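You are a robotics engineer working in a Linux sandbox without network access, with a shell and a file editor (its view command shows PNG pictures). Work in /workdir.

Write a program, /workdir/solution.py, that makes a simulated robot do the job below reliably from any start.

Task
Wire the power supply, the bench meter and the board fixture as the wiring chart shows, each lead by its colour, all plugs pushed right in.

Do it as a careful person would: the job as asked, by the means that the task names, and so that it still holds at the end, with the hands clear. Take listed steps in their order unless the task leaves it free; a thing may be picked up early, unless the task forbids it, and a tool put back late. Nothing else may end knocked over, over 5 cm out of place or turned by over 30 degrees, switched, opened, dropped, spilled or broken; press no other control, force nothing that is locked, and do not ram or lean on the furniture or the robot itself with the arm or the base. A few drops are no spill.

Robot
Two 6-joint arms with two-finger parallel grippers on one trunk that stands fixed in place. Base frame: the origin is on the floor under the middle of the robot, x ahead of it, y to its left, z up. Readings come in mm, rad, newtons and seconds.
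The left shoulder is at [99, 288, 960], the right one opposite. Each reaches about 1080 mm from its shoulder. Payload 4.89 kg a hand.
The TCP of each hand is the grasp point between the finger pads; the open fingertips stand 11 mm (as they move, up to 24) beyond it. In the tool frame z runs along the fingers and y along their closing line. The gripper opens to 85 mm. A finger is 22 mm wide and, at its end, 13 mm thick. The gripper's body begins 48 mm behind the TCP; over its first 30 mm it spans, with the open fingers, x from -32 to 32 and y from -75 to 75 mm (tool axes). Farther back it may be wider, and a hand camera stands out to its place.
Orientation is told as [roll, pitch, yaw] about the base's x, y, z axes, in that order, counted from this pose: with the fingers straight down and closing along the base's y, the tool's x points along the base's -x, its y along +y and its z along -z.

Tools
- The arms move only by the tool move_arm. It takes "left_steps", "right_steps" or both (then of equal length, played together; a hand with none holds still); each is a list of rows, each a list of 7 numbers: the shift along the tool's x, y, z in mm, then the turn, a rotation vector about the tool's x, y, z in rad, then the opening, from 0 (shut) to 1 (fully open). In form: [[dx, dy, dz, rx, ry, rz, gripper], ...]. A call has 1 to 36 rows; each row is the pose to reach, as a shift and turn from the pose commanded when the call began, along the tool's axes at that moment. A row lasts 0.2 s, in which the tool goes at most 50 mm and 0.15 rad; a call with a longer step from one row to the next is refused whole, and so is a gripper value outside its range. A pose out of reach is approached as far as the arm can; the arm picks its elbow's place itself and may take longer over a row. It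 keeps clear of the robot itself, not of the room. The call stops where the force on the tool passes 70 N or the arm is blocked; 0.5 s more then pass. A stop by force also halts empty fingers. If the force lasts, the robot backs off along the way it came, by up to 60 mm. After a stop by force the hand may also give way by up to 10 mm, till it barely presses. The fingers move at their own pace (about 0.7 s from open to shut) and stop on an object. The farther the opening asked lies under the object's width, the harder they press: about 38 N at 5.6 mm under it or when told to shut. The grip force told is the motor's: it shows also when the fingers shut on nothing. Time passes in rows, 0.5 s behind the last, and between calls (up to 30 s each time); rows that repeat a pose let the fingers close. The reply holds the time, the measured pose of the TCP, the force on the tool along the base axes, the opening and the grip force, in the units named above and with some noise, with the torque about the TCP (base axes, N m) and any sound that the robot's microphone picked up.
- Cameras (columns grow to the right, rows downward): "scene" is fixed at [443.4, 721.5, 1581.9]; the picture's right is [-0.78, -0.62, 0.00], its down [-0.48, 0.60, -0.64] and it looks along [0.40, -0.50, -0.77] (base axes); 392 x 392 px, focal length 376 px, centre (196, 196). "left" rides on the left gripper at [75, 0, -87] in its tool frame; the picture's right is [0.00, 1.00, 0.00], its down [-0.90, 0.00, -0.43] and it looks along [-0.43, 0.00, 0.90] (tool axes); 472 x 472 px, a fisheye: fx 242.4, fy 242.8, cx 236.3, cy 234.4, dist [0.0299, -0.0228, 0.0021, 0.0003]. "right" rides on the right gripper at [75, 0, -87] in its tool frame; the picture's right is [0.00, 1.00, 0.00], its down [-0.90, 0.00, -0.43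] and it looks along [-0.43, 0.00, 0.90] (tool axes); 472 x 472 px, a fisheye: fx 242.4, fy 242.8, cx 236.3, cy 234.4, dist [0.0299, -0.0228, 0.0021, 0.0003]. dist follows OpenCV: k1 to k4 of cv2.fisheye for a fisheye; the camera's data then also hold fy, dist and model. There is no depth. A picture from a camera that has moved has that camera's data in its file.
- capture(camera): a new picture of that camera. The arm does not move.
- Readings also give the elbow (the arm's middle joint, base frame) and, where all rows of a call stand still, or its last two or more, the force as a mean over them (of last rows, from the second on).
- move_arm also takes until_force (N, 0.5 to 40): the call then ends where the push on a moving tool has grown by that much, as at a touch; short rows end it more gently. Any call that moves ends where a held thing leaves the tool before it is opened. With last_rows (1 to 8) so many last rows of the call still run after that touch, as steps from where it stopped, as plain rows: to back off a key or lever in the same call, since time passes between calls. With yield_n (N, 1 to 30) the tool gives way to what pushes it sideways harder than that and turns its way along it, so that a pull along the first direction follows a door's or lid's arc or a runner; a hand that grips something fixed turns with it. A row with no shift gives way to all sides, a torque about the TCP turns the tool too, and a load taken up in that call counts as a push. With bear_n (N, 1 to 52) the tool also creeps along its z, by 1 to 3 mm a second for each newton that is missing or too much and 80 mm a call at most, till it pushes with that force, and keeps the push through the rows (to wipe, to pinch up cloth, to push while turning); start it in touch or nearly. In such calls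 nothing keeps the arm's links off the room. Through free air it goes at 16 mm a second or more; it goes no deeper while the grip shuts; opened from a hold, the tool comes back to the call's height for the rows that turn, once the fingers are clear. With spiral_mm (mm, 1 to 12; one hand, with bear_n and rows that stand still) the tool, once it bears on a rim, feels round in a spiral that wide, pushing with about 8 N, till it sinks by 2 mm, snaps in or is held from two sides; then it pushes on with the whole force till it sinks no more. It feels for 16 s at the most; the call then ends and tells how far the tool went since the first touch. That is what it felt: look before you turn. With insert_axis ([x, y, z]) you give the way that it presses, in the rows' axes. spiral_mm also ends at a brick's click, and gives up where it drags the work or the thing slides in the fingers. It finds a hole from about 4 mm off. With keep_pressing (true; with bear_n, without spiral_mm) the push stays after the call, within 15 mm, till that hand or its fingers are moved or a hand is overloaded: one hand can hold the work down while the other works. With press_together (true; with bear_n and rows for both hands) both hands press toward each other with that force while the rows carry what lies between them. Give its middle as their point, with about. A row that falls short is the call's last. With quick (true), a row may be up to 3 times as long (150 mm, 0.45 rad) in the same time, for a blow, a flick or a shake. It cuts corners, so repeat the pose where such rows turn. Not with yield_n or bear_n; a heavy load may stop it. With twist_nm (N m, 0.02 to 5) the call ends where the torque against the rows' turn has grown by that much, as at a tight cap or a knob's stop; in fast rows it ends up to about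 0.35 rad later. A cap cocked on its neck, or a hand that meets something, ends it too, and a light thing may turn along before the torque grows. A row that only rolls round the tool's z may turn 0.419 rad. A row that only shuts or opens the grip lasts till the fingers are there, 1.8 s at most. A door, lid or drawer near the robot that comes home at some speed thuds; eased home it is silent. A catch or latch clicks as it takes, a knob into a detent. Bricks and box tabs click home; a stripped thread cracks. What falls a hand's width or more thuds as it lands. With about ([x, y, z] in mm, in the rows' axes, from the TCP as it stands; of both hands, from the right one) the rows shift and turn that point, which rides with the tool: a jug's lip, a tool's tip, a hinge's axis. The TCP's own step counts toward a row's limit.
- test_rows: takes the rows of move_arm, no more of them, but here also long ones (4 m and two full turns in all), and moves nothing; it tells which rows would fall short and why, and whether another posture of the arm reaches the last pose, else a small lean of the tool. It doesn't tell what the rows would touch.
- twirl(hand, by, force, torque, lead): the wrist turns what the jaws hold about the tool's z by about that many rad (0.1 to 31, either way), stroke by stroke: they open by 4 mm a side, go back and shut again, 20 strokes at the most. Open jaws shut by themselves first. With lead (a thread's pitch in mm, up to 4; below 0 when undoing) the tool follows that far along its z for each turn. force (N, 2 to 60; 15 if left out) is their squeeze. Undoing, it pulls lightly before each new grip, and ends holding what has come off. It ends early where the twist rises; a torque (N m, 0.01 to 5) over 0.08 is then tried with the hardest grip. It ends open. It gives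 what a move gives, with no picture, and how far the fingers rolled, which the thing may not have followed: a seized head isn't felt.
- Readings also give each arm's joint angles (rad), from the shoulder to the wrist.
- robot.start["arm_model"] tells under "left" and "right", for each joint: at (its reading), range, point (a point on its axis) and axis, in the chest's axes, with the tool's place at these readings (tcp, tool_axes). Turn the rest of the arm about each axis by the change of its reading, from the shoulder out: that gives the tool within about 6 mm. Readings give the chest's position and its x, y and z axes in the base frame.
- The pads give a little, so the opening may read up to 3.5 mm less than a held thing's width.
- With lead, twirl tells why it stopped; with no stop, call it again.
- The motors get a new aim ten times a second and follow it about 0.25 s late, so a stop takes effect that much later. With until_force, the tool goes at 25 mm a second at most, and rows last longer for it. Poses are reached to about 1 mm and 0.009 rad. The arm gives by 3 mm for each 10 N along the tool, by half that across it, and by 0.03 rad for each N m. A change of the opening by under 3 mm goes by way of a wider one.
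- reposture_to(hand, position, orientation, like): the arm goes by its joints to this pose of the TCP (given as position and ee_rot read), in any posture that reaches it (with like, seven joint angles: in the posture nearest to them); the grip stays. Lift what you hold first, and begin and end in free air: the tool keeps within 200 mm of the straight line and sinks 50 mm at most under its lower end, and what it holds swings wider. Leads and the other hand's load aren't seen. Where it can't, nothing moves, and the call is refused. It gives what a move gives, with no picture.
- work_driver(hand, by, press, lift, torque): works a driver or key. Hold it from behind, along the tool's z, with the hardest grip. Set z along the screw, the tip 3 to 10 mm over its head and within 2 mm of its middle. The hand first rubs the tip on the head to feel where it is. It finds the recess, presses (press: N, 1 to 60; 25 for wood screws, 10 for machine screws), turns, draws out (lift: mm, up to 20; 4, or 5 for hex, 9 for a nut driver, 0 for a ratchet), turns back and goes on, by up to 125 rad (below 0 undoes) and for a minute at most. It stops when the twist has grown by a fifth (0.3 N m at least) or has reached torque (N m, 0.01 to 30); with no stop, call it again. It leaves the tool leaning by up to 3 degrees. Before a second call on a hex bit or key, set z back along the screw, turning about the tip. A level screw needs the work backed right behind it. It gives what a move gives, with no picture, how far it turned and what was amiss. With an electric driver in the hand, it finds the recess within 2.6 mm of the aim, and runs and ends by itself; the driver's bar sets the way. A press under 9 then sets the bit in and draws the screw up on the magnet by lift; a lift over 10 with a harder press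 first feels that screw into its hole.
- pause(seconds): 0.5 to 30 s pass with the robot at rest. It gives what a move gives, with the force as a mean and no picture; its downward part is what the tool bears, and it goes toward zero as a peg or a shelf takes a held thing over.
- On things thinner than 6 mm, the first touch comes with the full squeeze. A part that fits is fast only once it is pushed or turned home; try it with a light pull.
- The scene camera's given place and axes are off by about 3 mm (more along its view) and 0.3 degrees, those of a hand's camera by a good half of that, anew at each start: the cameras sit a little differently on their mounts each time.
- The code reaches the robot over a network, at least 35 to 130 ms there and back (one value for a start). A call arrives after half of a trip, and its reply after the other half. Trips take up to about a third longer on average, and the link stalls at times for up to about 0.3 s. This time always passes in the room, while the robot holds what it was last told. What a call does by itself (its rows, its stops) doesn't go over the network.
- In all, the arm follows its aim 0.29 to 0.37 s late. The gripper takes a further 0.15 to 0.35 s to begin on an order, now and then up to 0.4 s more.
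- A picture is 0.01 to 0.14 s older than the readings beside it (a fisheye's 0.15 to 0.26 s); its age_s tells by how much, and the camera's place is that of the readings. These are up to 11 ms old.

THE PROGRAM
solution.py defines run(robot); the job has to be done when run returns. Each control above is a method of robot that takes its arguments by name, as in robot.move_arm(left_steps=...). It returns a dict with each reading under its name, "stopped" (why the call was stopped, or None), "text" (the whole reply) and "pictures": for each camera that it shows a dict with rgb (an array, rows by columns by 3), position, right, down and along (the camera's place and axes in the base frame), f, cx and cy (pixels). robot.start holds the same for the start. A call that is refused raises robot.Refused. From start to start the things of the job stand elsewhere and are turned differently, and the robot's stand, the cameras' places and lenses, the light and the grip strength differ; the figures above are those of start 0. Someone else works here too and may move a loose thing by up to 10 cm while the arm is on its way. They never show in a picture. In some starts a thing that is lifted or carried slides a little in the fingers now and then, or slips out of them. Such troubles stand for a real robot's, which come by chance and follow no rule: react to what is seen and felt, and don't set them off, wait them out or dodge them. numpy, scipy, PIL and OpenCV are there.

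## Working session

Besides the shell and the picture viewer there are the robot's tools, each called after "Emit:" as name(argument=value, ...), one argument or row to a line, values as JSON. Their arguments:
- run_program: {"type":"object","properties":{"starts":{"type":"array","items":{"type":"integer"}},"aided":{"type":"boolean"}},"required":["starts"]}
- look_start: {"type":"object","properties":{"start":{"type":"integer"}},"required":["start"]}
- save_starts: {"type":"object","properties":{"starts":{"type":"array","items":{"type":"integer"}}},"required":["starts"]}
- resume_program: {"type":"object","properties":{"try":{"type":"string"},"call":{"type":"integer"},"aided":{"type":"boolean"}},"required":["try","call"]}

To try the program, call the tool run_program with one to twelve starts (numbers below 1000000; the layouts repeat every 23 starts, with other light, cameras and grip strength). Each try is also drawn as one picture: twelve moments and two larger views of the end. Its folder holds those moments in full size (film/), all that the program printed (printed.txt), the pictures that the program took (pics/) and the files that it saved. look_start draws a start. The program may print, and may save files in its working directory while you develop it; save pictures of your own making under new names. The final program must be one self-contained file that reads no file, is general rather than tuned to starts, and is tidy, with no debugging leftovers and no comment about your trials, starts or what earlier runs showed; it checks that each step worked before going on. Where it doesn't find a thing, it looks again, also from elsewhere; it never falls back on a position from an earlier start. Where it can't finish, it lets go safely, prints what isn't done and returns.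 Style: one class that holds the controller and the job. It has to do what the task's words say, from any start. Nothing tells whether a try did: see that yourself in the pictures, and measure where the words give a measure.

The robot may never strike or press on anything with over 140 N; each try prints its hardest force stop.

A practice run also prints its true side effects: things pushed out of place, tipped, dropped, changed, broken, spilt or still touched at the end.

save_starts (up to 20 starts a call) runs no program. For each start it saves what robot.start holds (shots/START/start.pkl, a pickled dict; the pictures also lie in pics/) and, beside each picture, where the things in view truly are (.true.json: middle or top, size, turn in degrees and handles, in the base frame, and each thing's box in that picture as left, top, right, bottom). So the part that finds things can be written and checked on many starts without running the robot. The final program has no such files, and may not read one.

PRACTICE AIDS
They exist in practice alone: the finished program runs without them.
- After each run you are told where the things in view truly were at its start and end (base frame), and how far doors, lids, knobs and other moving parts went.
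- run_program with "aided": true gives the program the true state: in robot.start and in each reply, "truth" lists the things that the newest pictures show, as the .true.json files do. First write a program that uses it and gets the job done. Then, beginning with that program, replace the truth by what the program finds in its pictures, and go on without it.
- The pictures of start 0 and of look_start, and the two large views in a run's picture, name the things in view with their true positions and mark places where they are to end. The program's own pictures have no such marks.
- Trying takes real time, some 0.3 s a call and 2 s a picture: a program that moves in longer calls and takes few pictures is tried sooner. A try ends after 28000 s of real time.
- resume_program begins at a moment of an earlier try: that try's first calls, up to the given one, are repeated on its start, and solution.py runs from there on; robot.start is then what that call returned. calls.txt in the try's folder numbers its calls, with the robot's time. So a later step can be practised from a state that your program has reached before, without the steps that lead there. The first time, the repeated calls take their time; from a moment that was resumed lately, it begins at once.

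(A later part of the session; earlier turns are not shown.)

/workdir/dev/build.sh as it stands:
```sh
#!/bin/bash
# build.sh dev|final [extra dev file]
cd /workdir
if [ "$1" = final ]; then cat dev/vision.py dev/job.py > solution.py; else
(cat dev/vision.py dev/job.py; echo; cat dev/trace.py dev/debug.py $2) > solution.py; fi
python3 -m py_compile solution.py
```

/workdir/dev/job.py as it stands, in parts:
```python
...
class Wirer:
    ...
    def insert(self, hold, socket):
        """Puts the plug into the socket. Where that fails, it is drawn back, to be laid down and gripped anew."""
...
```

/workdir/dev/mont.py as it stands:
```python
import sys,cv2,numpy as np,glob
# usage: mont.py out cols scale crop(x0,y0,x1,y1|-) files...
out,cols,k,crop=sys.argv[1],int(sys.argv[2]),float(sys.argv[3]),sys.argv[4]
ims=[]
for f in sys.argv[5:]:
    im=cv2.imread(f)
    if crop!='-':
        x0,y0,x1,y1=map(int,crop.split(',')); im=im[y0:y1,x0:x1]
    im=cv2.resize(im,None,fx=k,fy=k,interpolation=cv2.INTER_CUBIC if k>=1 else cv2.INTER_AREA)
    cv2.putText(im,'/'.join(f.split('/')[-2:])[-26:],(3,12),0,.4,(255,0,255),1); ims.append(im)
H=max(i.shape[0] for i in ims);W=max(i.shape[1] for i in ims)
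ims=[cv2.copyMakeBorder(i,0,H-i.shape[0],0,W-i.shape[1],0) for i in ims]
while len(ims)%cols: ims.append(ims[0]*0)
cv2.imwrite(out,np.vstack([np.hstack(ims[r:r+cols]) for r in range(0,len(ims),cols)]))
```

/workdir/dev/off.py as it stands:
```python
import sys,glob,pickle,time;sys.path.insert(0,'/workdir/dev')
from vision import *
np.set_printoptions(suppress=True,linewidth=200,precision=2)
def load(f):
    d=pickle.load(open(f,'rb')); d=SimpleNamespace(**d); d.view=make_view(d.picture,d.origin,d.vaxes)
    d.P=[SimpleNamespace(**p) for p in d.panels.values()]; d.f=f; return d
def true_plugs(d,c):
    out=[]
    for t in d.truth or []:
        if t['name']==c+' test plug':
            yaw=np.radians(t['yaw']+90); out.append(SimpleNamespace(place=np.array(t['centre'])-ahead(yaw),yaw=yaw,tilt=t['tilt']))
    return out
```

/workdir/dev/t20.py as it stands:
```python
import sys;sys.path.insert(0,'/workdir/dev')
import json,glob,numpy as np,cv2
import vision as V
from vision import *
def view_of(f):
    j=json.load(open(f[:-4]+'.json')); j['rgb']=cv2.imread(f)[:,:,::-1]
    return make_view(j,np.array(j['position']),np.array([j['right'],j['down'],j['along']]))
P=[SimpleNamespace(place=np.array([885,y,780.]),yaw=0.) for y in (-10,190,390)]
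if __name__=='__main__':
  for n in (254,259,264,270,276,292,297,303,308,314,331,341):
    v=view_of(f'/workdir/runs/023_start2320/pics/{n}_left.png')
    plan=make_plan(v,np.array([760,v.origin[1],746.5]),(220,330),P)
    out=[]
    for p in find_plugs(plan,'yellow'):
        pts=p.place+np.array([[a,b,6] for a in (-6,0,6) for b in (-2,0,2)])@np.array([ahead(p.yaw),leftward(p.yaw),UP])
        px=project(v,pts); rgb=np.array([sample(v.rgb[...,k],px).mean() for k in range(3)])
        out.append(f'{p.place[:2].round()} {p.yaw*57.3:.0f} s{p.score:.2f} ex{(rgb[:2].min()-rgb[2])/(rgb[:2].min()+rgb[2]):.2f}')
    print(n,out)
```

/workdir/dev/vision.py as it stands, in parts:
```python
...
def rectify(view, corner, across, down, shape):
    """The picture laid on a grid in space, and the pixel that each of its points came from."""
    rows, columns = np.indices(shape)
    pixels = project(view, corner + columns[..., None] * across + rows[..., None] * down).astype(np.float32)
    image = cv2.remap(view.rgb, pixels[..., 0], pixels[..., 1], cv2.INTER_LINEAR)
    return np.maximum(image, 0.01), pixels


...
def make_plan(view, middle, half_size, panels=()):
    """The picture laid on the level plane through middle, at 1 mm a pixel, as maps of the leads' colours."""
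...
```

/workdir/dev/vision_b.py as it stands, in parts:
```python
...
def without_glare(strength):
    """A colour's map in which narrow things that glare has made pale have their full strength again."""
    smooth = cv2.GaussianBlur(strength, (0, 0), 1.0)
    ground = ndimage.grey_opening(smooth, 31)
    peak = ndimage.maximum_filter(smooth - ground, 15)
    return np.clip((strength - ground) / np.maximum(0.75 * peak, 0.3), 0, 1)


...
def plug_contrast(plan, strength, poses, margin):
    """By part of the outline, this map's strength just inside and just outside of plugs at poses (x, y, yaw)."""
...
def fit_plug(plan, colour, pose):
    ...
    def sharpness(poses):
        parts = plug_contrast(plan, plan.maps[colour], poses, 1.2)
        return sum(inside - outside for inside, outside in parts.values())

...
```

```bash
cd /workdir; sed 's|parts = plug_contrast(plan, plan.maps\[colour\], poses, 1.2)\n    steps|X|' dev/vision_b.py > dev/vision_d.py; python3 - <<'E'
s=open('/workdir/dev/vision_b.py').read()
old='''    parts = plug_contrast(plan, plan.maps[colour], poses, 1.2)
    steps = {'''
assert old in s
open('/workdir/dev/vision_d.py','w').write(s.replace(old,'''    parts = plug_contrast(plan, plan.maps[colour] ** 2, poses, 1.2)
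    steps = {'''))
E
python3 dev/t24.py vision_v2,vision_d | head -22; cp dev/vision_d.py dev/vision.py; python3 dev/t20.py; python3 dev/t21.py 0 2 v; python3 dev/t21.py 0.4 5 2>/dev/null
```

```text
red vision_v2 176 none 0 mean 0.12 sd 0.72 min -2.5 max 2.0
red vision_d 176 none 0 mean 0.06 sd 0.71 min -2.0 max 2.0
black vision_v2 176 none 0 mean 0.13 sd 0.72 min -1.5 max 2.0
black vision_d 176 none 0 mean -0.01 sd 0.75 min -2.0 max 2.0
yellow vision_v2 178 none 0 mean 0.49 sd 0.73 min -1.0 max 2.5
yellow vision_d 178 none 0 mean 0.42 sd 0.73 min -1.0 max 2.5
absent [[ 1. nan nan 15.]
 [ 1. nan 15. 15.]
 [ 1. nan nan nan]
 [ 1. nan nan nan]
 [ 0. nan nan nan]
 [ 0. nan nan nan]
 [ 0. nan nan nan]
 [ 0. nan nan nan]
 [ 0. nan nan nan]
 [ 0. nan nan nan]
 [ 2. nan nan nan]
 [ 2. nan nan nan]]
out [[2.  5.  4.  4. ]
 [2.  3.  3.5 3.5]
 [0.  7.  7.  7. ]
 [1.  3.  2.5 2.5]
254 ['[659. 475.] 3 s0.98 ex0.28', '[732. 451.] 40 s0.93 ex0.19']
259 ['[660. 475.] 3 s0.94 ex0.25', '[733. 451.] 39 s0.88 ex0.15', '[532. 383.] 157 s0.35 ex0.08']
264 ['[660. 475.] 0 s0.98 ex0.27', '[734. 451.] 38 s0.84 ex0.19']
270 ['[661. 475.] 1 s0.99 ex0.23', '[735. 451.] 39 s0.53 ex0.11']
276 ['[661. 475.] 2 s1.00 ex0.42', '[734. 451.] 39 s0.78 ex0.17']
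292 ['[733. 451.] 48 s0.94 ex0.16', '[734. 503.] 2 s0.90 ex0.18']
297 ['[733. 451.] 47 s0.89 ex0.16', '[733. 503.] 1 s0.82 ex0.16']
303 ['[735. 502.] -1 s0.97 ex0.20', '[734. 449.] 46 s0.88 ex0.19']
308 ['[735. 502.] 0 s0.92 ex0.15', '[735. 450.] 46 s0.69 ex0.14', '[583. 485.] 63 s0.44 ex0.29']
314 ['[734. 451.] 48 s1.00 ex0.35', '[735. 503.] 1 s1.00 ex0.24']
331 ['[708. 432.] 53 s0.96 ex0.20', '[705. 102.] -21 s0.79 ex0.25']
341 ['[705. 429.] 51 s0.92 ex0.21']
1 red 474 bad 2 <.5 0 <.6 1 mean [-0.61 -0.54 -0.31] sd [0.9  0.94 0.93] score [0.74 0.96 1.  ]
1 black 368 bad 0 <.5 0 <.6 0 mean [-0.91 -0.16  0.17] sd [0.75 1.15 1.12] score [0.74 0.82 0.93]
1 yellow 605 bad 0 <.5 0 <.6 0 mean [-0.81  0.11  0.24] sd [0.89 0.66 0.98] score [0.86 0.93 0.99]
0 red 133 bad 1 <.5 1 <.6 2 mean [-0.43  0.07 -0.79] sd [0.75 0.69 2.34] score [0.57 0.96 1.  ]
0 black 70 bad 2 <.5 2 <.6 3 mean [-0.59  0.06  0.08] sd [0.67 0.65 1.02] score [0.48 0.66 0.83]
0 yellow 100 bad 0 <.5 0 <.6 0 mean [-0.4   0.07  0.14] sd [0.68 0.57 0.62] score [0.99 1.   1.  ]
8 weak; {'red': (10, 66), 'black': (10, 431), 'yellow': (23, 57)} false (>.5, all)
uns/012_start16/v042.pkl red [787. -85. 746.] 1.00 yawerr -180 dy -58
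uns/012_start16/v048.pkl red [656. 234. 749.] 0.69 yawerr -13 dy -153
uns/012_start16/v050.pkl red [656. 234. 749.] 0.52 yawerr -7 dy 26
uns/012_start16/v054.pkl red [679. 180. 750.] 0.57 yawerr -11 dy -206
uns/012_start16/v056.pkl red [679. 180. 750.] 0.47 yawerr -4 dy 26
uns/014_start15/v023.pkl black [805.  55. 746.] 0.53 yawerr 0 dy 25
uns/014_start15/v031.pkl black [804.  56. 746.] 0.48 yawerr -20 dy 10
uns/014_start15/v037.pkl black [800.  57. 746.] 0.46 yawerr 167 dy 8
0.66 uns/015_start48/v060.pkl yellow [863. -59.] 0
0.63 uns/012_start20/v254.pkl yellow [833. 802.] -11
0.61 uns/015_start51/v074.pkl yellow [589. 379.] -10
0.58 uns/014_start15/v031.pkl black [749.  36.] 99
0.58 uns/015_start51/v038.pkl yellow [590. 379.] -13
0.58 uns/012_start20/v222.pkl yellow [661. 382.] -94
0.57 uns/012_start20/v258.pkl yellow [657. 380.] -94
0.57 uns/012_start20/v348.pkl yellow [658. 380.] -94
0.57 uns/012_start20/v100.pkl black [ 607. -422.] -167
0.57 uns/012_start20/v302.pkl red [702.   0.] 101
0.57 uns/012_start20/v150.pkl yellow [655. 378.] -93
0.57 uns/012_start20/v294.pkl yellow [653. 377.] -93
1 red 186 bad 6 <.5 26 <.6 41 mean [-0.99 -0.54  0.01] sd [0.79 1.07 2.07] score [0.   0.39 0.9 ]
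1 black 135 bad 0 <.5 1 <.6 1 mean [-0.88 -0.3   0.25] sd [0.76 1.1  1.18] score [0.68 0.83 0.93]
1 yellow 222 bad 0 <.5 1 <.6 1 mean [-1.15  0.17  0.3 ] sd [0.91 0.71 1.34] score [0.66 0.72 0.88]
0 red 54 bad 0 <.5 0 <.6 0 mean [-0.49  0.02 -0.65] sd [0.7  0.73 2.3 ] score [0.64 0.86 0.98]
0 black 29 bad 0 <.5 1 <.6 1 mean [-0.56  0.21 -0.12] sd [0.77 0.79 0.63] score [0.55 0.7  0.85]
0 yellow 34 bad 0 <.5 0 <.6 0 mean [-0.58  0.06  0.02] sd [0.57 0.47 0.64] score [0.93 0.94 0.99]
35 weak; {'red': (0, 1), 'black': (1, 146), 'yellow': (1, 4)} false (>.5, all)
```

```bash
cd /workdir; cp dev/vision_v2.py dev/vision.py; python3 dev/t21.py 0 2 v | head -22; cp dev/vision_d.py dev/vision.py
cat > dev/t25.py <<'E'
import sys;sys.path.insert(0,'/workdir/dev')
from off import *
T=[]
for f,x,y in [('015_start48/v060',863,-59),('012_start20/v254',833,802),('015_start51/v074',589,379),('012_start20/v222',661,382),('012_start20/v302',702,0),('012_start16/v042',787,-85)]:
    d=load(f'/workdir/runs/{f}.pkl'); pl=make_plan(d.view,np.array([x,y,746.5]),(60,60),d.P)
    im,_=rectify(d.view,pl.corner,np.array([1.,0,0]),np.array([0,1.,0]),pl.seen.shape); im=(np.clip(im[:,:,::-1]*0.7,0,1)*255).astype(np.uint8)
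    m=cv2.cvtColor((pl.maps['yellow']*255).astype(np.uint8),cv2.COLOR_GRAY2BGR); m[...,2]=np.maximum(m[...,2],(pl.maps['red']*255).astype(np.uint8))
    T.append(cv2.resize(np.vstack([im,m]),None,fx=2,fy=2))
cv2.imwrite('/tmp/m.png',np.hstack(T))
E
python3 dev/t25.py
```

```text
1 red 474 bad 2 <.5 0 <.6 1 mean [-0.72 -0.58 -0.36] sd [0.89 0.97 1.04] score [0.76 0.88 0.98]
1 black 368 bad 0 <.5 0 <.6 0 mean [-0.91 -0.16  0.16] sd [0.75 1.15 1.14] score [0.74 0.82 0.93]
1 yellow 605 bad 0 <.5 0 <.6 0 mean [-1.01  0.17  0.38] sd [0.85 0.68 1.08] score [0.75 0.82 0.94]
0 red 133 bad 1 <.5 1 <.6 2 mean [-0.44  0.1  -0.71] sd [0.74 0.7  2.14] score [0.69 0.99 1.  ]
0 black 70 bad 2 <.5 2 <.6 3 mean [-0.59  0.06  0.08] sd [0.67 0.65 1.03] score [0.48 0.66 0.83]
0 yellow 100 bad 0 <.5 0 <.6 0 mean [-0.53  0.07  0.12] sd [0.65 0.57 0.59] score [0.97 0.98 1.  ]
7 weak; {'red': (3, 44), 'black': (10, 413), 'yellow': (1, 12)} false (>.5, all)
uns/012_start16/v042.pkl red [787. -85. 746.] 1.00 yawerr -180 dy -58
uns/012_start16/v048.pkl red [656. 234. 749.] 0.76 yawerr -17 dy -153
uns/012_start16/v054.pkl red [679. 180. 750.] 0.55 yawerr -11 dy -206
uns/012_start16/v056.pkl red [679. 180. 750.] 0.49 yawerr -4 dy 26
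uns/014_start15/v023.pkl black [805.  55. 746.] 0.53 yawerr 0 dy 25
uns/014_start15/v031.pkl black [804.  56. 746.] 0.48 yawerr -20 dy 10
uns/014_start15/v037.pkl black [800.  57. 746.] 0.46 yawerr 167 dy 8
0.62 uns/015_start48/v060.pkl yellow [863. -60.] -1
0.57 uns/014_start15/v031.pkl black [749.  36.] 99
0.57 uns/012_start20/v100.pkl black [ 607. -422.] -167
0.56 uns/012_start20/v190.pkl black [ 607. -425.] 168
0.52 uns/012_start16/v108.pkl red [787. 252.] -52
0.52 uns/014_start15/v029.pkl black [583.  82.] 98
0.52 uns/012_start20/v262.pkl black [ 608. -422.] -167
0.52 uns/012_start16/v036.pkl red [ 818. -125.] 97
```

View /tmp/m.png

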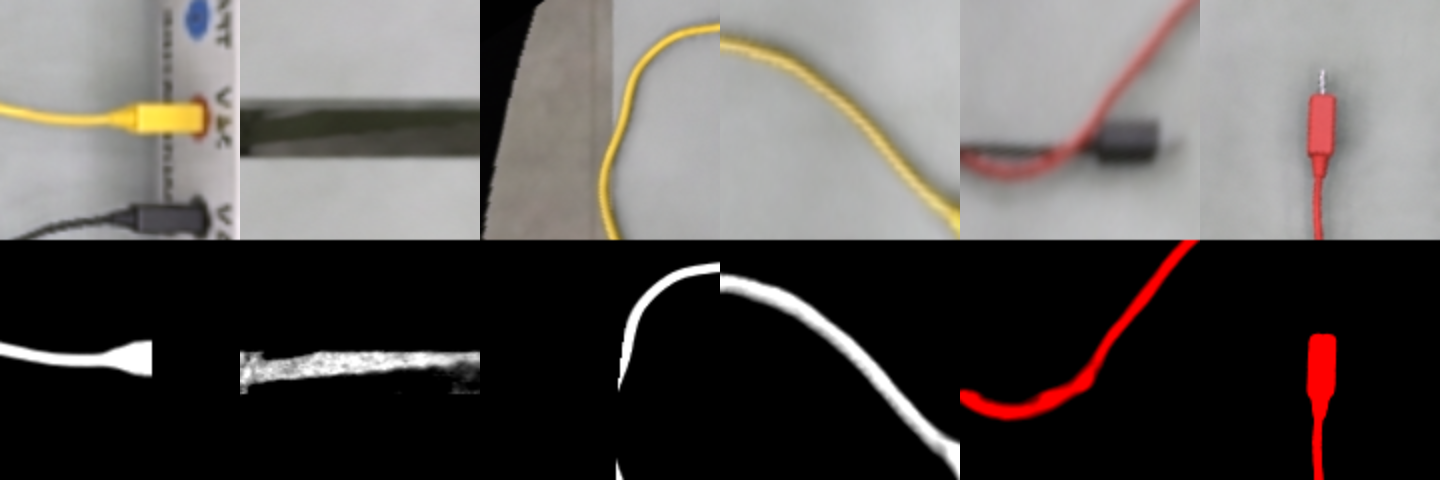

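```bash
cd /workdir; sed 's|np.maximum(0.75 \* peak, 0.3), 0, 1)|np.maximum(0.7 * peak, 0.3), 0, 1) ** 2|' dev/vision_b.py > dev/vision_e.py; cp dev/vision_e.py dev/vision.py; python3 dev/t20.py; python3 dev/t21.py 0 2 v; python3 dev/t21.py 0.4 5 2>/dev/null;  python3 dev/t22.py vision_v2,vision_e | tail -8; python3 dev/t24.py vision_v2,vision_e | head -6
```

```text
254 ['[659. 475.] 3 s0.99 ex0.28', '[732. 451.] 40 s0.93 ex0.19']
259 ['[660. 475.] 2 s0.95 ex0.25', '[733. 450.] 39 s0.83 ex0.15']
264 ['[660. 475.] 1 s0.99 ex0.27', '[734. 451.] 38 s0.77 ex0.19']
270 ['[661. 475.] 1 s1.00 ex0.23']
276 ['[660. 475.] 2 s1.00 ex0.41', '[734. 451.] 39 s0.69 ex0.17']
292 ['[733. 451.] 48 s0.92 ex0.16', '[734. 503.] 1 s0.89 ex0.18']
297 ['[733. 451.] 47 s0.85 ex0.16', '[733. 503.] 0 s0.78 ex0.16']
303 ['[735. 502.] -1 s0.96 ex0.20', '[734. 449.] 46 s0.84 ex0.19']
308 ['[735. 502.] 1 s0.89 ex0.15', '[735. 449.] 46 s0.49 ex0.14']
314 ['[734. 451.] 47 s1.00 ex0.35', '[735. 503.] 0 s1.00 ex0.24']
331 ['[708. 432.] 52 s0.96 ex0.20', '[704. 103.] -20 s0.75 ex0.25']
341 ['[705. 429.] 51 s0.91 ex0.21']
1 red 474 bad 2 <.5 0 <.6 1 mean [-0.72 -0.54 -0.21] sd [0.91 0.93 0.91] score [0.76 0.97 1.  ]
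1 black 368 bad 0 <.5 0 <.6 0 mean [-0.91 -0.16  0.17] sd [0.75 1.15 1.13] score [0.74 0.82 0.93]
1 yellow 605 bad 0 <.5 0 <.6 0 mean [-1.    0.09  0.11] sd [0.89 0.66 0.84] score [0.87 0.97 1.  ]
0 red 133 bad 1 <.5 1 <.6 2 mean [-0.48  0.08 -0.78] sd [0.76 0.68 2.29] score [0.6  0.99 1.  ]
0 black 70 bad 2 <.5 2 <.6 3 mean [-0.59  0.06  0.08] sd [0.67 0.65 1.02] score [0.48 0.66 0.83]
0 yellow 100 bad 0 <.5 0 <.6 0 mean [-0.57  0.06  0.09] sd [0.63 0.57 0.61] score [1. 1. 1.]
8 weak; {'red': (13, 73), 'black': (10, 423), 'yellow': (18, 40)} false (>.5, all)
uns/012_start16/v042.pkl red [787. -85. 746.] 1.00 yawerr -180 dy -58
uns/012_start16/v048.pkl red [656. 234. 749.] 0.73 yawerr -17 dy -153
uns/012_start16/v050.pkl red [656. 234. 749.] 0.55 yawerr -7 dy 26
uns/012_start16/v054.pkl red [679. 180. 750.] 0.56 yawerr -11 dy -206
uns/012_start16/v056.pkl red [679. 180. 750.] 0.49 yawerr -4 dy 26
uns/014_start15/v023.pkl black [805.  55. 746.] 0.53 yawerr 0 dy 25
uns/014_start15/v031.pkl black [804.  56. 746.] 0.48 yawerr -20 dy 10
uns/014_start15/v037.pkl black [800.  57. 746.] 0.46 yawerr 167 dy 8
0.62 uns/015_start48/v060.pkl yellow [863. -60.] 0
0.62 uns/015_start51/v074.pkl yellow [589. 379.] -10
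0.59 uns/012_start20/v348.pkl yellow [657. 380.] -94
0.59 uns/015_start51/v038.pkl yellow [589. 380.] -10
0.58 uns/014_start15/v031.pkl black [749.  36.] 99
0.58 uns/012_start20/v222.pkl yellow [660. 382.] -93
0.57 uns/012_start20/v100.pkl black [ 607. -422.] -167
0.57 uns/012_start20/v258.pkl yellow [656. 379.] -94
0.56 uns/012_start20/v190.pkl black [ 607. -425.] 168
0.56 uns/012_start20/v092.pkl yellow [870. 799.] -163
0.55 uns/012_start20/v132.pkl yellow [657. 381.] -93
0.54 uns/012_start20/v014.pkl red [706.  -7.] -70
1 red 186 bad 36 <.5 66 <.6 76 mean [-1.13 -0.61  0.33] sd [0.83 0.89 2.58] score [0.   0.   0.74]
1 black 135 bad 0 <.5 1 <.6 1 mean [-0.88 -0.3   0.25] sd [0.76 1.1  1.18] score [0.68 0.83 0.93]
1 yellow 222 bad 14 <.5 45 <.6 57 mean [-1.44  0.31  0.5 ] sd [0.99 0.86 1.9 ] score [0.  0.  0.8]
0 red 54 bad 0 <.5 1 <.6 2 mean [-0.55  0.03 -0.66] sd [0.71 0.84 2.38] score [0.51 0.72 0.97]
0 black 29 bad 0 <.5 1 <.6 1 mean [-0.56  0.21 -0.12] sd [0.77 0.79 0.63] score [0.55 0.7  0.85]
0 yellow 34 bad 0 <.5 0 <.6 0 mean [-0.63  0.12  0.06] sd [0.61 0.52 0.74] score [0.75 0.84 0.99]
130 weak; {'red': (0, 1), 'black': (1, 144), 'yellow': (0, 2)} false (>.5, all)
vision_v2 86
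  red lowest true [0.79 0.81 0.82 0.84 0.84 0.85] ['2305', '230', '231'] highest false [0.36 0.   0.   0.   0.  ]
  black lowest true [0.83 0.86 0.87 0.87 0.87 0.88] ['261', '2302', '48'] highest false [0.56 0.46 0.45 0.4  0.4 ]
  yellow lowest true [0.58 0.63 0.65 0.67 0.71 0.73] ['232', '2308', '1'] highest false [0. 0. 0. 0. 0.]
vision_e 86
  red lowest true [0.89 0.92 0.93 0.94 0.95 0.95] ['2305', '2313', '230'] highest false [0.37 0.37 0.   0.   0.  ]
  black lowest true [0.83 0.86 0.87 0.87 0.87 0.88] ['261', '2302', '48'] highest false [0.56 0.48 0.45 0.43 0.43]
  yellow lowest true [0.74 0.8  0.81 0.91 0.91 0.92] ['232', '2308', '1'] highest false [0.57 0.52 0.46 0.39 0.38]
red vision_v2 176 none 0 mean 0.12 sd 0.72 min -2.5 max 2.0
red vision_e 176 none 0 mean 0.09 sd 0.72 min -2.0 max 2.0
black vision_v2 176 none 0 mean 0.13 sd 0.72 min -1.5 max 2.0
black vision_e 176 none 0 mean 0.13 sd 0.72 min -1.5 max 2.0
yellow vision_v2 178 none 0 mean 0.49 sd 0.73 min -1.0 max 2.5
yellow vision_e 178 none 0 mean 0.49 sd 0.73 min -1.0 max 2.5
```

```bash
cd /workdir; cp dev/vision_d.py dev/vision.py; diff dev/vision_v2.py dev/vision.py; cat dev/trace.py; dev/build.sh dev
```

```text
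154a155,162
> def without_glare(strength):
>     """A colour's map in which narrow things that glare has made pale have their full strength again."""
>     smooth = cv2.GaussianBlur(strength, (0, 0), 1.0)
>     ground = ndimage.grey_opening(smooth, 31)
>     peak = ndimage.maximum_filter(smooth - ground, 15)
>     return np.clip((strength - ground) / np.maximum(0.75 * peak, 0.3), 0, 1)
> 
> 
316a325
>     maps.update({colour: without_glare(maps[colour]) for colour in LEADS if colour != "black"})
398c407
<     parts = plug_contrast(plan, plan.maps[colour], poses, 1.2)
---
>     parts = plug_contrast(plan, plan.maps[colour] ** 2, poses, 1.2)
INHAND = False
MESS = 0
DROP = 0
RESUME = 0
PITCH = 0
HALF = 0
TRACE = 'survey look_at_plug lift carry stickout'.split()
```

Emit:
run_program(
  starts=[2320,232,2308,6914,6916,6919,6920,6903,6904,9214,9216,9219],
)

```text
start 2320: the program ran to its end; ended at 624 s after 327 calls; force stops 0; side effects: none; picture: runs/024_start2320/film.png
truly, at the start (base frame, mm): yellow test lead middle [584.0, 348.0, 737.0]; yellow test plug middle [663.0, 470.0, 746.0], turned -69.0 degrees; yellow test plug middle [724.0, 311.0, 746.0], turned -69.0 degrees; black test lead middle [634.0, 120.0, 743.0]; black test plug middle [774.0, 166.0, 746.0], turned -108.0 degrees; black test plug middle [716.0, -2.0, 747.0], turned -110.0 degrees; red test lead middle [674.0, -14.0, 743.0]; red test plug middle [814.0, 24.0, 746.0], turned -111.0 degrees; red test plug middle [754.0, -135.0, 746.0], turned -111.0 degrees
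truly, at the end (base frame, mm): yellow test lead middle [756.0, 69.0, 758.0]; yellow test plug middle [872.0, 145.0, 780.0], turned -90.0 degrees; yellow test plug middle [872.0, -10.0, 780.0], turned -90.0 degrees; black test lead middle [781.0, 191.0, 757.0]; black test plug middle [872.0, 345.0, 780.0], turned -90.0 degrees; black test plug middle [872.0, 35.0, 780.0], turned -91.0 degrees; red test lead middle [759.0, 288.0, 758.0]; red test plug middle [872.0, 390.0, 780.0], turned -90.0 degrees; red test plug middle [872.0, 190.0, 780.0], turned -90.0 degrees
Done: all six plugs are right in.

start 232: the program ran to its end; ended at 527 s after 287 calls; force stops 0; side effects: none; picture: runs/024_start232/film.png
truly, at the start (base frame, mm): yellow test lead middle [737.0, 454.0, 743.0]; yellow test plug middle [870.0, 514.0, 746.0], turned -101.0 degrees; yellow test plug middle [836.0, 347.0, 746.0], turned -101.0 degrees; black test lead middle [613.0, 65.0, 742.0]; black test plug middle [682.0, 193.0, 746.0], turned -64.0 degrees; black test plug middle [756.0, 40.0, 746.0], turned -64.0 degrees; red test lead middle [728.0, -143.0, 743.0]; red test plug middle [812.0, -25.0, 746.0], turned -71.0 degrees; red test plug middle [867.0, -186.0, 746.0], turned -71.0 degrees
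truly, at the end (base frame, mm): yellow test lead middle [756.0, 19.0, 758.0]; yellow test plug middle [872.0, 95.0, 780.0], turned -90.0 degrees; yellow test plug middle [872.0, -60.0, 780.0], turned -90.0 degrees; black test lead middle [781.0, 139.0, 757.0]; black test plug middle [872.0, 294.0, 780.0], turned -90.0 degrees; black test plug middle [872.0, -15.0, 780.0], turned -90.0 degrees; red test lead middle [759.0, 238.0, 758.0]; red test plug middle [872.0, 340.0, 780.0], turned -90.0 degrees; red test plug middle [872.0, 140.0, 780.0], turned -90.0 degrees
Done: all six plugs are right in.

start 2308: the program ran to its end; ended at 541 s after 285 calls; force stops 0; side effects: none; picture: runs/024_start2308/film.png
truly, at the start (base frame, mm): yellow test lead middle [685.0, 483.0, 743.0]; yellow test plug middle [828.0, 509.0, 746.0], turned -115.0 degrees; yellow test plug middle [755.0, 356.0, 746.0], turned -115.0 degrees; black test lead middle [671.0, 159.0, 743.0]; black test plug middle [726.0, 293.0, 746.0], turned -58.0 degrees; black test plug middle [815.0, 149.0, 746.0], turned -58.0 degrees; red test lead middle [670.0, -31.0, 743.0]; red test plug middle [786.0, 57.0, 746.0], turned -88.0 degrees; red test plug middle [790.0, -113.0, 746.0], turned -88.0 degrees
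truly, at the end (base frame, mm): yellow test lead middle [756.0, 69.0, 758.0]; yellow test plug middle [872.0, 145.0, 780.0], turned -90.0 degrees; yellow test plug middle [872.0, -10.0, 780.0], turned -90.0 degrees; black test lead middle [782.0, 189.0, 756.0]; black test plug middle [872.0, 345.0, 780.0], turned -90.0 degrees; black test plug middle [872.0, 35.0, 780.0], turned -90.0 degrees; red test lead middle [759.0, 288.0, 758.0]; red test plug middle [872.0, 390.0, 780.0], turned -90.0 degrees; red test plug middle [872.0, 190.0, 780.0], turned -90.0 degrees
Done: all six plugs are right in.

start 6914: the program ran to its end; ended at 585 s after 309 calls; force stops 0; side effects: none; picture: runs/024_start6914/film.png
truly, at the start (base frame, mm): yellow test lead middle [622.0, 326.0, 742.0]; yellow test plug middle [715.0, 434.0, 746.0], turned -75.0 degrees; yellow test plug middle [758.0, 270.0, 747.0], turned -78.0 degrees; black test lead middle [674.0, 185.0, 744.0]; black test plug middle [817.0, 212.0, 746.0], turned -116.0 degrees; black test plug middle [745.0, 58.0, 746.0], turned -116.0 degrees; red test lead middle [671.0, 33.0, 743.0]; red test plug middle [816.0, 40.0, 746.0], turned -123.0 degrees; red test plug middle [724.0, -102.0, 746.0], turned -123.0 degrees
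truly, at the end (base frame, mm): yellow test lead middle [756.0, 18.0, 758.0]; yellow test plug middle [872.0, 95.0, 780.0], turned -90.0 degrees; yellow test plug middle [872.0, -60.0, 780.0], turned -90.0 degrees; black test lead middle [781.0, 139.0, 757.0]; black test plug middle [872.0, 295.0, 780.0], turned -90.0 degrees; black test plug middle [872.0, -15.0, 780.0], turned -90.0 degrees; red test lead middle [759.0, 239.0, 758.0]; red test plug middle [872.0, 340.0, 780.0], turned -90.0 degrees; red test plug middle [872.0, 140.0, 780.0], turned -90.0 degrees
Done: all six plugs are right in.

start 6916: the program ran to its end; ended at 598 s after 308 calls; force stops 0; side effects: none; picture: runs/024_start6916/film.png
truly, at the start (base frame, mm): yellow test lead middle [687.0, 443.0, 743.0]; yellow test plug middle [828.0, 479.0, 746.0], turned -111.0 degrees; yellow test plug middle [766.0, 321.0, 746.0], turned -111.0 degrees; black test lead middle [699.0, 52.0, 744.0]; black test plug middle [801.0, 155.0, 746.0], turned -81.0 degrees; black test plug middle [829.0, -13.0, 746.0], turned -81.0 degrees; red test lead middle [705.0, -73.0, 743.0]; red test plug middle [805.0, 32.0, 746.0], turned -79.0 degrees; red test plug middle [837.0, -135.0, 746.0], turned -79.0 degrees
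truly, at the end (base frame, mm): yellow test lead middle [756.0, 69.0, 758.0]; yellow test plug middle [872.0, 145.0, 780.0], turned -90.0 degrees; yellow test plug middle [872.0, -10.0, 780.0], turned -90.0 degrees; black test lead middle [781.0, 191.0, 757.0]; black test plug middle [872.0, 344.0, 780.0], turned -90.0 degrees; black test plug middle [872.0, 35.0, 780.0], turned -90.0 degrees; red test lead middle [759.0, 288.0, 758.0]; red test plug middle [872.0, 390.0, 780.0], turned -90.0 degrees; red test plug middle [872.0, 190.0, 780.0], turned -90.0 degrees
Done: all six plugs are right in.

start 6919: the program ran to its end; ended at 638 s after 342 calls; force stops 0; side effects: none; picture: runs/024_start6919/film.png
truly, at the start (base frame, mm): yellow test lead middle [586.0, 179.0, 735.0]; yellow test plug middle [638.0, 315.0, 746.0], turned -57.0 degrees; yellow test plug middle [730.0, 172.0, 746.0], turned -57.0 degrees; black test lead middle [709.0, -62.0, 743.0]; black test plug middle [828.0, 23.0, 746.0], turned -91.0 degrees; black test plug middle [823.0, -148.0, 746.0], turned -88.0 degrees; red test lead middle [698.0, -130.0, 744.0]; red test plug middle [834.0, -67.0, 746.0], turned -99.0 degrees; red test plug middle [794.0, -232.0, 746.0], turned -97.0 degrees
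truly, at the end (base frame, mm): yellow test lead middle [790.0, -128.0, 767.0]; yellow test plug middle [872.0, -160.0, 780.0], turned -90.0 degrees; yellow test plug middle [872.0, -6.0, 780.0], turned -90.0 degrees; black test lead middle [782.0, 40.0, 755.0]; black test plug middle [872.0, 194.0, 780.0], turned -89.0 degrees; black test plug middle [872.0, -115.0, 780.0], turned -90.0 degrees; red test lead middle [759.0, 138.0, 758.0]; red test plug middle [872.0, 240.0, 780.0], turned -90.0 degrees; red test plug middle [872.0, 40.0, 780.0], turned -90.0 degrees
Done: all six plugs are right in.

start 6920: the program ran to its end; ended at 652 s after 327 calls; force stops 0; side effects: none; picture: runs/024_start6920/film.png
truly, at the start (base frame, mm): yellow test lead middle [584.0, 348.0, 737.0]; yellow test plug middle [663.0, 470.0, 746.0], turned -69.0 degrees; yellow test plug middle [724.0, 311.0, 746.0], turned -69.0 degrees; black test lead middle [634.0, 120.0, 743.0]; black test plug middle [774.0, 166.0, 746.0], turned -108.0 degrees; black test plug middle [716.0, -2.0, 747.0], turned -110.0 degrees; red test lead middle [674.0, -14.0, 743.0]; red test plug middle [814.0, 24.0, 746.0], turned -111.0 degrees; red test plug middle [754.0, -135.0, 746.0], turned -111.0 degrees
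truly, at the end (base frame, mm): yellow test lead middle [756.0, 68.0, 758.0]; yellow test plug middle [872.0, 145.0, 780.0], turned -90.0 degrees; yellow test plug middle [872.0, -10.0, 780.0], turned -90.0 degrees; black test lead middle [782.0, 191.0, 757.0]; black test plug middle [872.0, 345.0, 780.0], turned -90.0 degrees; black test plug middle [872.0, 35.0, 780.0], turned -90.0 degrees; red test lead middle [759.0, 288.0, 758.0]; red test plug middle [872.0, 389.0, 780.0], turned -90.0 degrees; red test plug middle [872.0, 190.0, 780.0], turned -90.0 degrees
Done: all six plugs are right in.

start 6903: the program ran to its end; ended at 569 s after 306 calls; force stops 0; side effects: none; picture: runs/024_start6903/film.png
truly, at the start (base frame, mm): yellow test lead middle [686.0, 540.0, 743.0]; yellow test plug middle [830.0, 554.0, 746.0], turned -120.0 degrees; yellow test plug middle [745.0, 407.0, 747.0], turned -121.0 degrees; black test lead middle [705.0, 365.0, 743.0]; black test plug middle [850.0, 359.0, 746.0], turned -128.0 degrees; black test plug middle [745.0, 226.0, 746.0], turned -128.0 degrees; red test lead middle [687.0, 28.0, 743.0]; red test plug middle [809.0, 107.0, 746.0], turned -93.0 degrees; red test plug middle [801.0, -63.0, 746.0], turned -93.0 degrees
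truly, at the end (base frame, mm): yellow test lead middle [756.0, 119.0, 758.0]; yellow test plug middle [872.0, 195.0, 780.0], turned -90.0 degrees; yellow test plug middle [872.0, 40.0, 780.0], turned -90.0 degrees; black test lead middle [782.0, 239.0, 757.0]; black test plug middle [872.0, 395.0, 780.0], turned -90.0 degrees; black test plug middle [872.0, 85.0, 780.0], turned -90.0 degrees; red test lead middle [759.0, 337.0, 758.0]; red test plug middle [872.0, 440.0, 780.0], turned -90.0 degrees; red test plug middle [872.0, 240.0, 780.0], turned -90.0 degrees
Done: all six plugs are right in.

start 6904: the program ran to its end; ended at 536 s after 287 calls; force stops 0; side effects: none; picture: runs/024_start6904/film.png
truly, at the start (base frame, mm): yellow test lead middle [681.0, 327.0, 743.0]; yellow test plug middle [825.0, 336.0, 746.0], turned -122.0 degrees; yellow test plug middle [736.0, 192.0, 747.0], turned -123.0 degrees; black test lead middle [693.0, 150.0, 743.0]; black test plug middle [798.0, 250.0, 746.0], turned -82.0 degrees; black test plug middle [821.0, 81.0, 746.0], turned -82.0 degrees; red test lead middle [753.0, -267.0, 743.0]; red test plug middle [803.0, -130.0, 746.0], turned -56.0 degrees; red test plug middle [898.0, -271.0, 746.0], turned -56.0 degrees
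truly, at the end (base frame, mm): yellow test lead middle [756.0, 19.0, 758.0]; yellow test plug middle [872.0, 95.0, 780.0], turned -90.0 degrees; yellow test plug middle [872.0, -60.0, 780.0], turned -90.0 degrees; black test lead middle [782.0, 139.0, 757.0]; black test plug middle [872.0, 295.0, 780.0], turned -90.0 degrees; black test plug middle [872.0, -15.0, 780.0], turned -90.0 degrees; red test lead middle [759.0, 238.0, 758.0]; red test plug middle [872.0, 340.0, 780.0], turned -90.0 degrees; red test plug middle [872.0, 140.0, 780.0], turned -90.0 degrees
Done: all six plugs are right in.

start 9214: the program ran to its end; ended at 599 s after 309 calls; force stops 0; side effects: none; picture: runs/024_start9214/film.png
truly, at the start (base frame, mm): yellow test lead middle [622.0, 326.0, 742.0]; yellow test plug middle [715.0, 434.0, 746.0], turned -75.0 degrees; yellow test plug middle [758.0, 270.0, 747.0], turned -78.0 degrees; black test lead middle [674.0, 185.0, 744.0]; black test plug middle [817.0, 212.0, 746.0], turned -116.0 degrees; black test plug middle [745.0, 58.0, 746.0], turned -116.0 degrees; red test lead middle [671.0, 33.0, 743.0]; red test plug middle [816.0, 40.0, 746.0], turned -123.0 degrees; red test plug middle [724.0, -102.0, 746.0], turned -123.0 degrees
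truly, at the end (base frame, mm): yellow test lead middle [756.0, 19.0, 758.0]; yellow test plug middle [872.0, 95.0, 780.0], turned -90.0 degrees; yellow test plug middle [872.0, -60.0, 780.0], turned -90.0 degrees; black test lead middle [782.0, 139.0, 757.0]; black test plug middle [872.0, 295.0, 780.0], turned -90.0 degrees; black test plug middle [872.0, -15.0, 780.0], turned -90.0 degrees; red test lead middle [759.0, 239.0, 758.0]; red test plug middle [872.0, 340.0, 780.0], turned -90.0 degrees; red test plug middle [872.0, 140.0, 780.0], turned -90.0 degrees
Done: all six plugs are right in.

start 9216: the program ran to its end; ended at 578 s after 308 calls; force stops 0; side effects: none; picture: runs/024_start9216/film.png
truly, at the start (base frame, mm): yellow test lead middle [687.0, 443.0, 743.0]; yellow test plug middle [828.0, 479.0, 746.0], turned -111.0 degrees; yellow test plug middle [766.0, 321.0, 746.0], turned -111.0 degrees; black test lead middle [699.0, 52.0, 744.0]; black test plug middle [801.0, 155.0, 746.0], turned -81.0 degrees; black test plug middle [829.0, -13.0, 746.0], turned -81.0 degrees; red test lead middle [705.0, -73.0, 743.0]; red test plug middle [805.0, 32.0, 746.0], turned -79.0 degrees; red test plug middle [837.0, -135.0, 746.0], turned -79.0 degrees
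truly, at the end (base frame, mm): yellow test lead middle [756.0, 69.0, 758.0]; yellow test plug middle [872.0, 145.0, 780.0], turned -90.0 degrees; yellow test plug middle [872.0, -10.0, 780.0], turned -90.0 degrees; black test lead middle [781.0, 190.0, 757.0]; black test plug middle [872.0, 345.0, 780.0], turned -90.0 degrees; black test plug middle [872.0, 35.0, 780.0], turned -90.0 degrees; red test lead middle [759.0, 288.0, 758.0]; red test plug middle [872.0, 390.0, 780.0], turned -90.0 degrees; red test plug middle [872.0, 190.0, 780.0], turned -90.0 degrees
Done: all six plugs are right in.

start 9219: the program ran to its end; ended at 609 s after 327 calls; force stops 0; side effects: none; picture: runs/024_start9219/film.png
truly, at the start (base frame, mm): yellow test lead middle [586.0, 179.0, 735.0]; yellow test plug middle [638.0, 315.0, 746.0], turned -57.0 degrees; yellow test plug middle [730.0, 172.0, 746.0], turned -57.0 degrees; black test lead middle [709.0, -62.0, 743.0]; black test plug middle [828.0, 23.0, 746.0], turned -91.0 degrees; black test plug middle [823.0, -148.0, 746.0], turned -88.0 degrees; red test lead middle [698.0, -130.0, 744.0]; red test plug middle [834.0, -67.0, 746.0], turned -99.0 degrees; red test plug middle [794.0, -232.0, 746.0], turned -97.0 degrees
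truly, at the end (base frame, mm): yellow test lead middle [756.0, -81.0, 758.0]; yellow test plug middle [872.0, -5.0, 780.0], turned -90.0 degrees; yellow test plug middle [872.0, -160.0, 780.0], turned -90.0 degrees; black test lead middle [781.0, 39.0, 757.0]; black test plug middle [872.0, 194.0, 780.0], turned -90.0 degrees; black test plug middle [872.0, -115.0, 780.0], turned -90.0 degrees; red test lead middle [759.0, 138.0, 758.0]; red test plug middle [872.0, 240.0, 780.0], turned -90.0 degrees; red test plug middle [872.0, 40.0, 780.0], turned -90.0 degrees
Done: all six plugs are right in.
```

```bash
cd /workdir; python3 dev/sumlog.py runs/024_start{6919,9219,2320,6903} | sed 's/\[\[[^]]*\]\]//g' | cut -c1-200; echo; python3 dev/sumlog.py runs/024_start* | grep -E "==|FAIL|NOTSEEN|None|o[3-9]|s0\.[4-7]" | sed 's/\[\[[^]]*\]\]//g' | cut -c1-200
```

```text
== runs/024_start6919
27s survey -> True 34s red 831/-67 -9° s1.00 > park 832/-218: v011 R g13.1
73s yel 730/170 32° s1.00 > park 729/329: v014 L g13.3
112s bla 821/-148 2° s1.00 > boa0: v017 R g12.9 o0
158s bla 824/22 -3° s0.96 > pow2: v021 L g13.1 o0
212s red 780/-192 -17° s1.00 > park 689/89: v025 R g12.8
258s red 771/-204 -34° s1.00 > ben1: v028 R g12.8 o1
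312s red 698/105 13° s1.00 > pow1: v032 L g13.3 o2
363s yel 638/308 -3° s1.00 > park 733/309: v036 L e-12 g12.9
410s yel 677/228 -9° s0.64 > park 705/-61: v041 L e-12 g12.7 f
458s yel 667/111 101° s1.00 > ben2: v044 L g12.6 o0
512s yel 717/-70 -74° s0.79 > boa1: v048 R e12 g13.2 {549.2 [ touch: [14.0, -0.5, -2.2]] } PUSHFAIL  short -5.2 gap 12.6
572s yel 725/-152 -33° s0.74 > boa1: v051 R g13.1 o0 o2 o0 o0 o0 o0 o-0
== runs/024_start9219
28s survey -> True 35s red 832/-67 -9° s0.99 > park 832/-218: v011 R g12.9
77s yel 728/171 32° s1.00 > park 728/329: v014 L g13.6 f
117s bla 820/-149 2° s1.00 > boa0: v017 R g13.0 {gap 0.1} CARRYFAIL
150s bla 790/-135 3° s1.00 > boa0: v020 R g13.2 o0
196s bla 825/22 -3° s0.97 > pow2: v024 L g12.8 o0
250s red 780/-190 -15° s1.00 > park 689/89: v028 R g12.8
295s red 769/-203 -33° s1.00 > ben1: v031 R g12.6 o0
348s red 698/104 13° s1.00 > pow1: v035 L g12.9 o0
399s yel 636/310 6° s1.00 > park 734/310: v039 L g13.0
438s yel 734/306 51° s1.00 > park 705/-51: v042 L g12.7
484s yel 707/279 53° s1.00 > ben2: v045 L g13.1 spiral[12.3, -0.4, 3.7] o0
538s yel 717/-74 -5° s1.00 > boa1: v049 R g12.9 o1 o0 o-0 o2 o0 o1 o0
== runs/024_start2320
27s survey -> True 34s bla 713/-3 -20° s0.91 > park 714/94: v011 R g13.0
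71s red 812/24 -21° s1.00 > park 812/-100: v014 L g12.8 f
113s yel 723/310 20° s0.90 > park 723/480: v017 L g12.8
152s bla 772/167 -20° s0.99 > pow2: v020 L g13.2 o-0
204s bla 727/112 -38° s0.99 > boa0: v024 L g13.2 o-0
253s red 779/-82 -22° s0.99 > park 690/230: v028 R g12.7
296s red 729/-87 -45° s1.00 > ben1: v031 L g13.4 o0
355s red 702/255 17° s1.00 > pow1: v035 L g12.9 o-1
406s yel 660/474 5° s0.98 > park 735/474: v039 L g13.0
444s yel 730/446 46° s0.88 > park 705/100: v042 L g13.2 f
491s yel 706/428 53° s0.96 > ben2: v045 L g13.3 o2
546s yel 716/75 -7° s0.96 > boa1: v049 L g12.6 o0 o-0 o-0 o0 o-1 o0 o0
== runs/024_start6903
28s survey -> True 35s red 806/107 -3° s1.00 > park 807/-51: v011 L g13.4
77s yel 743/408 -32° s0.99 > park 743/529: v014 L e12 g13.2
116s bla 743/228 -39° s0.99 > boa0: v017 L g13.0 spiral[16.3, 0.6, 5.9] o-2
173s bla 845/347 24° s0.99 > pow2: v021 L g13.1 o-0
222s red 780/-12 -12° s1.00 > park 689/278: v025 R g13.1
265s red 765/-17 -34° s1.00 > ben1: v028 L g13.3 o-2
322s red 694/296 14° s1.00 > pow1: v032 L g12.9 {344.5 [5 : the held thing left the tool] } CARRYFAIL
355s red 705/340 29° s1.00 > pow1: v035 L g13.0 o0
405s yel 745/528 4° s0.93 > park 704/148: v039 L g13.5
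454s yel 758/454 42° s1.00 > ben2: v042 L e12 g13.1 o0
509s yel 716/128 -5° s0.99 > boa1: v046 L g13.2 o0 o-0 o-0 o0 o-2 o-0 o-1

== runs/024_start2308
== runs/024_start232
== runs/024_start2320
== runs/024_start6903
322s red 694/296 14° s1.00 > pow1: v032 L g12.9 {344.5 [5 : the held thing left the tool] } CARRYFAIL
== runs/024_start6904
== runs/024_start6914
== runs/024_start6916
== runs/024_start6919
410s yel 677/228 -9° s0.64 > park 705/-61: v041 L e-12 g12.7 f
512s yel 717/-70 -74° s0.79 > boa1: v048 R e12 g13.2 {549.2 [ touch: [14.0, -0.5, -2.2]] } PUSHFAIL  short -5.2 gap 12.6
572s yel 725/-152 -33° s0.74 > boa1: v051 R g13.1 o0 o2 o0 o0 o0 o0 o-0
== runs/024_start6920
== runs/024_start9214
== runs/024_start9216
== runs/024_start9219
117s bla 820/-149 2° s1.00 > boa0: v017 R g13.0 {gap 0.1} CARRYFAIL
```

View /workdir/runs/024_start6919/film.png

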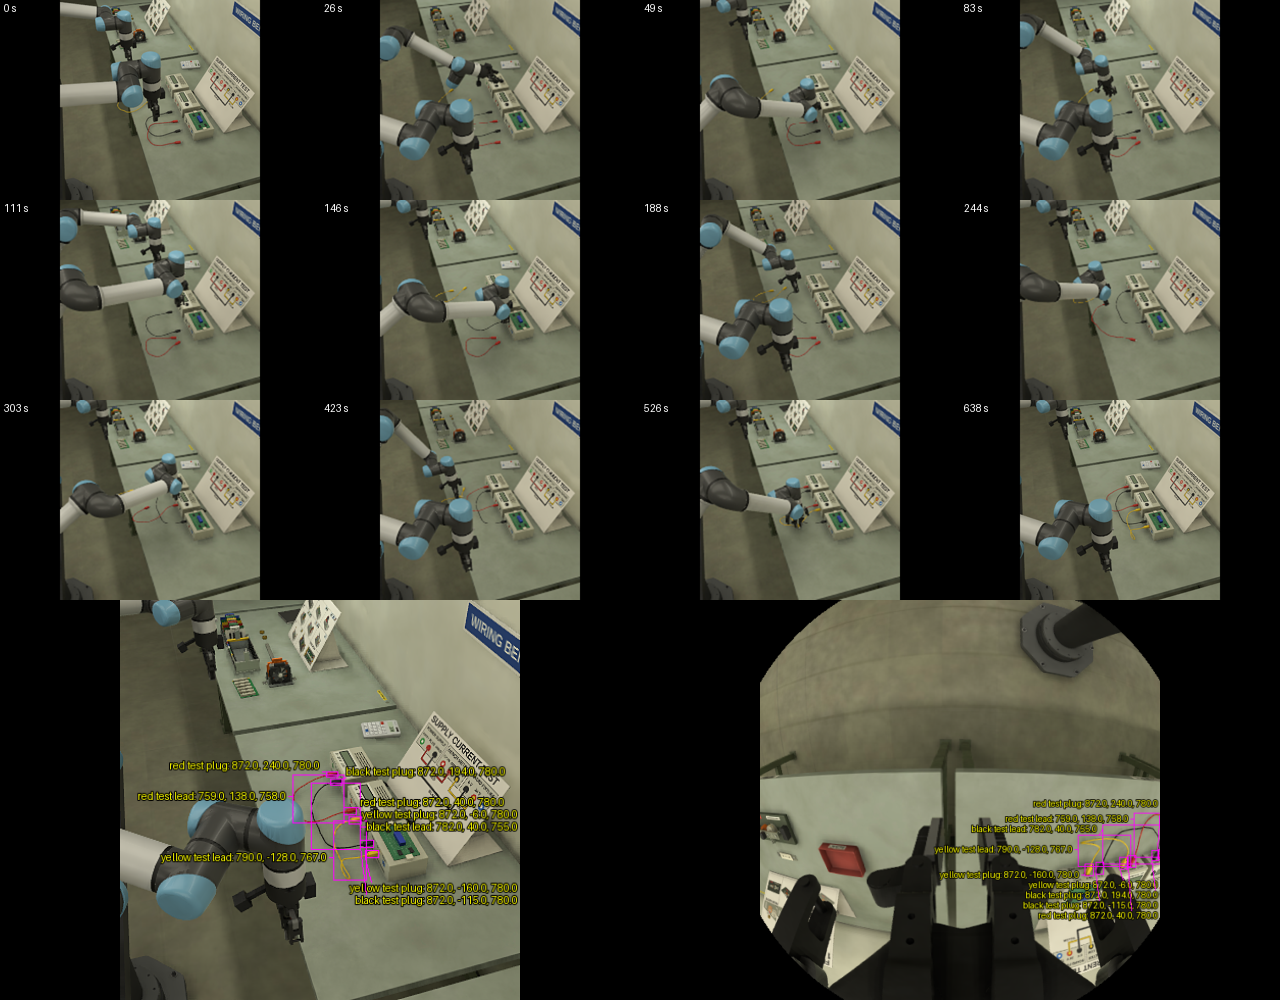

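```bash
cd /workdir; R=runs/024_start6919; grep -E "scan \[|next_move" $R/log.txt | cut -c1-260 | sed 's/\[<red[^]]*\][^]]*\][^]]*\]//' | sed -n '3,6p;15,24p'; python3 dev/mont.py /tmp/m.png 4 0.8 - $R/v012.jpg $R/v014.jpg $R/v015.jpg $R/v034.jpg $R/v036.jpg $R/v037.jpg $R/v039.jpg $R/v041.jpg $R/v042.jpg $R/v044.jpg $R/v046.jpg $R/v052.jpg
```

```text
73s scan [ [<black [ 821. -148.] 2 s1.00> <black [827.  23.] -0 s0.97>] [<yellow [730. 170.] 32 s1.00> <yellow [637. 313.] 34 s0.99>]] 
73s next_move -> [<yellow [730. 170.] 32 s1.00> [729. 329. 747.] None]
112s scan [ [<black [ 821. -148.] 2 s1.00> <black [825.  21.] -0 s0.93>] [<yellow [638. 308.] -3 s1.00> <yellow [733. 309.] 36 s1.00>]] 
112s next_move -> [<black [ 821. -148.] 2 s1.00> [ 870. -115.  781.] [board fixture 0]]
363s scan [[] [] [<yellow [638. 308.] -3 s1.00> <yellow [733. 309.] 36 s1.00>]] {('red', 'black')}
363s next_move -> [<yellow [638. 308.] -3 s1.00> [733. 309. 747.] None]
410s scan [[] [] [<yellow [724. 303.] 63 s1.00> <yellow [677. 228.] -9 s0.64>]] {('red', 'black')}
410s next_move -> [<yellow [677. 228.] -9 s0.64> [705. -61. 747.] None]
458s scan [[] [] [<yellow [667. 111.] 101 s1.00> <yellow [696. -61.] -7 s0.84>]] {('red', 'black')}
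458s next_move -> [<yellow [667. 111.] 101 s1.00> [870.  -5. 781.] [bench meter 2]]
512s scan [[] [] [<yellow [717. -70.] -74 s0.79>]] {('red', 'black'), ('yellow', 'black')}
512s next_move -> [<yellow [717. -70.] -74 s0.79> [ 870. -160.  781.] [board fixture 1]]
572s scan [[] [] [<yellow [ 725. -152.] -33 s0.74>]] {('red', 'black'), ('yellow', 'black')}
572s next_move -> [<yellow [ 725. -152.] -33 s0.74> [ 870. -160.  781.] [board fixture 1]]
```

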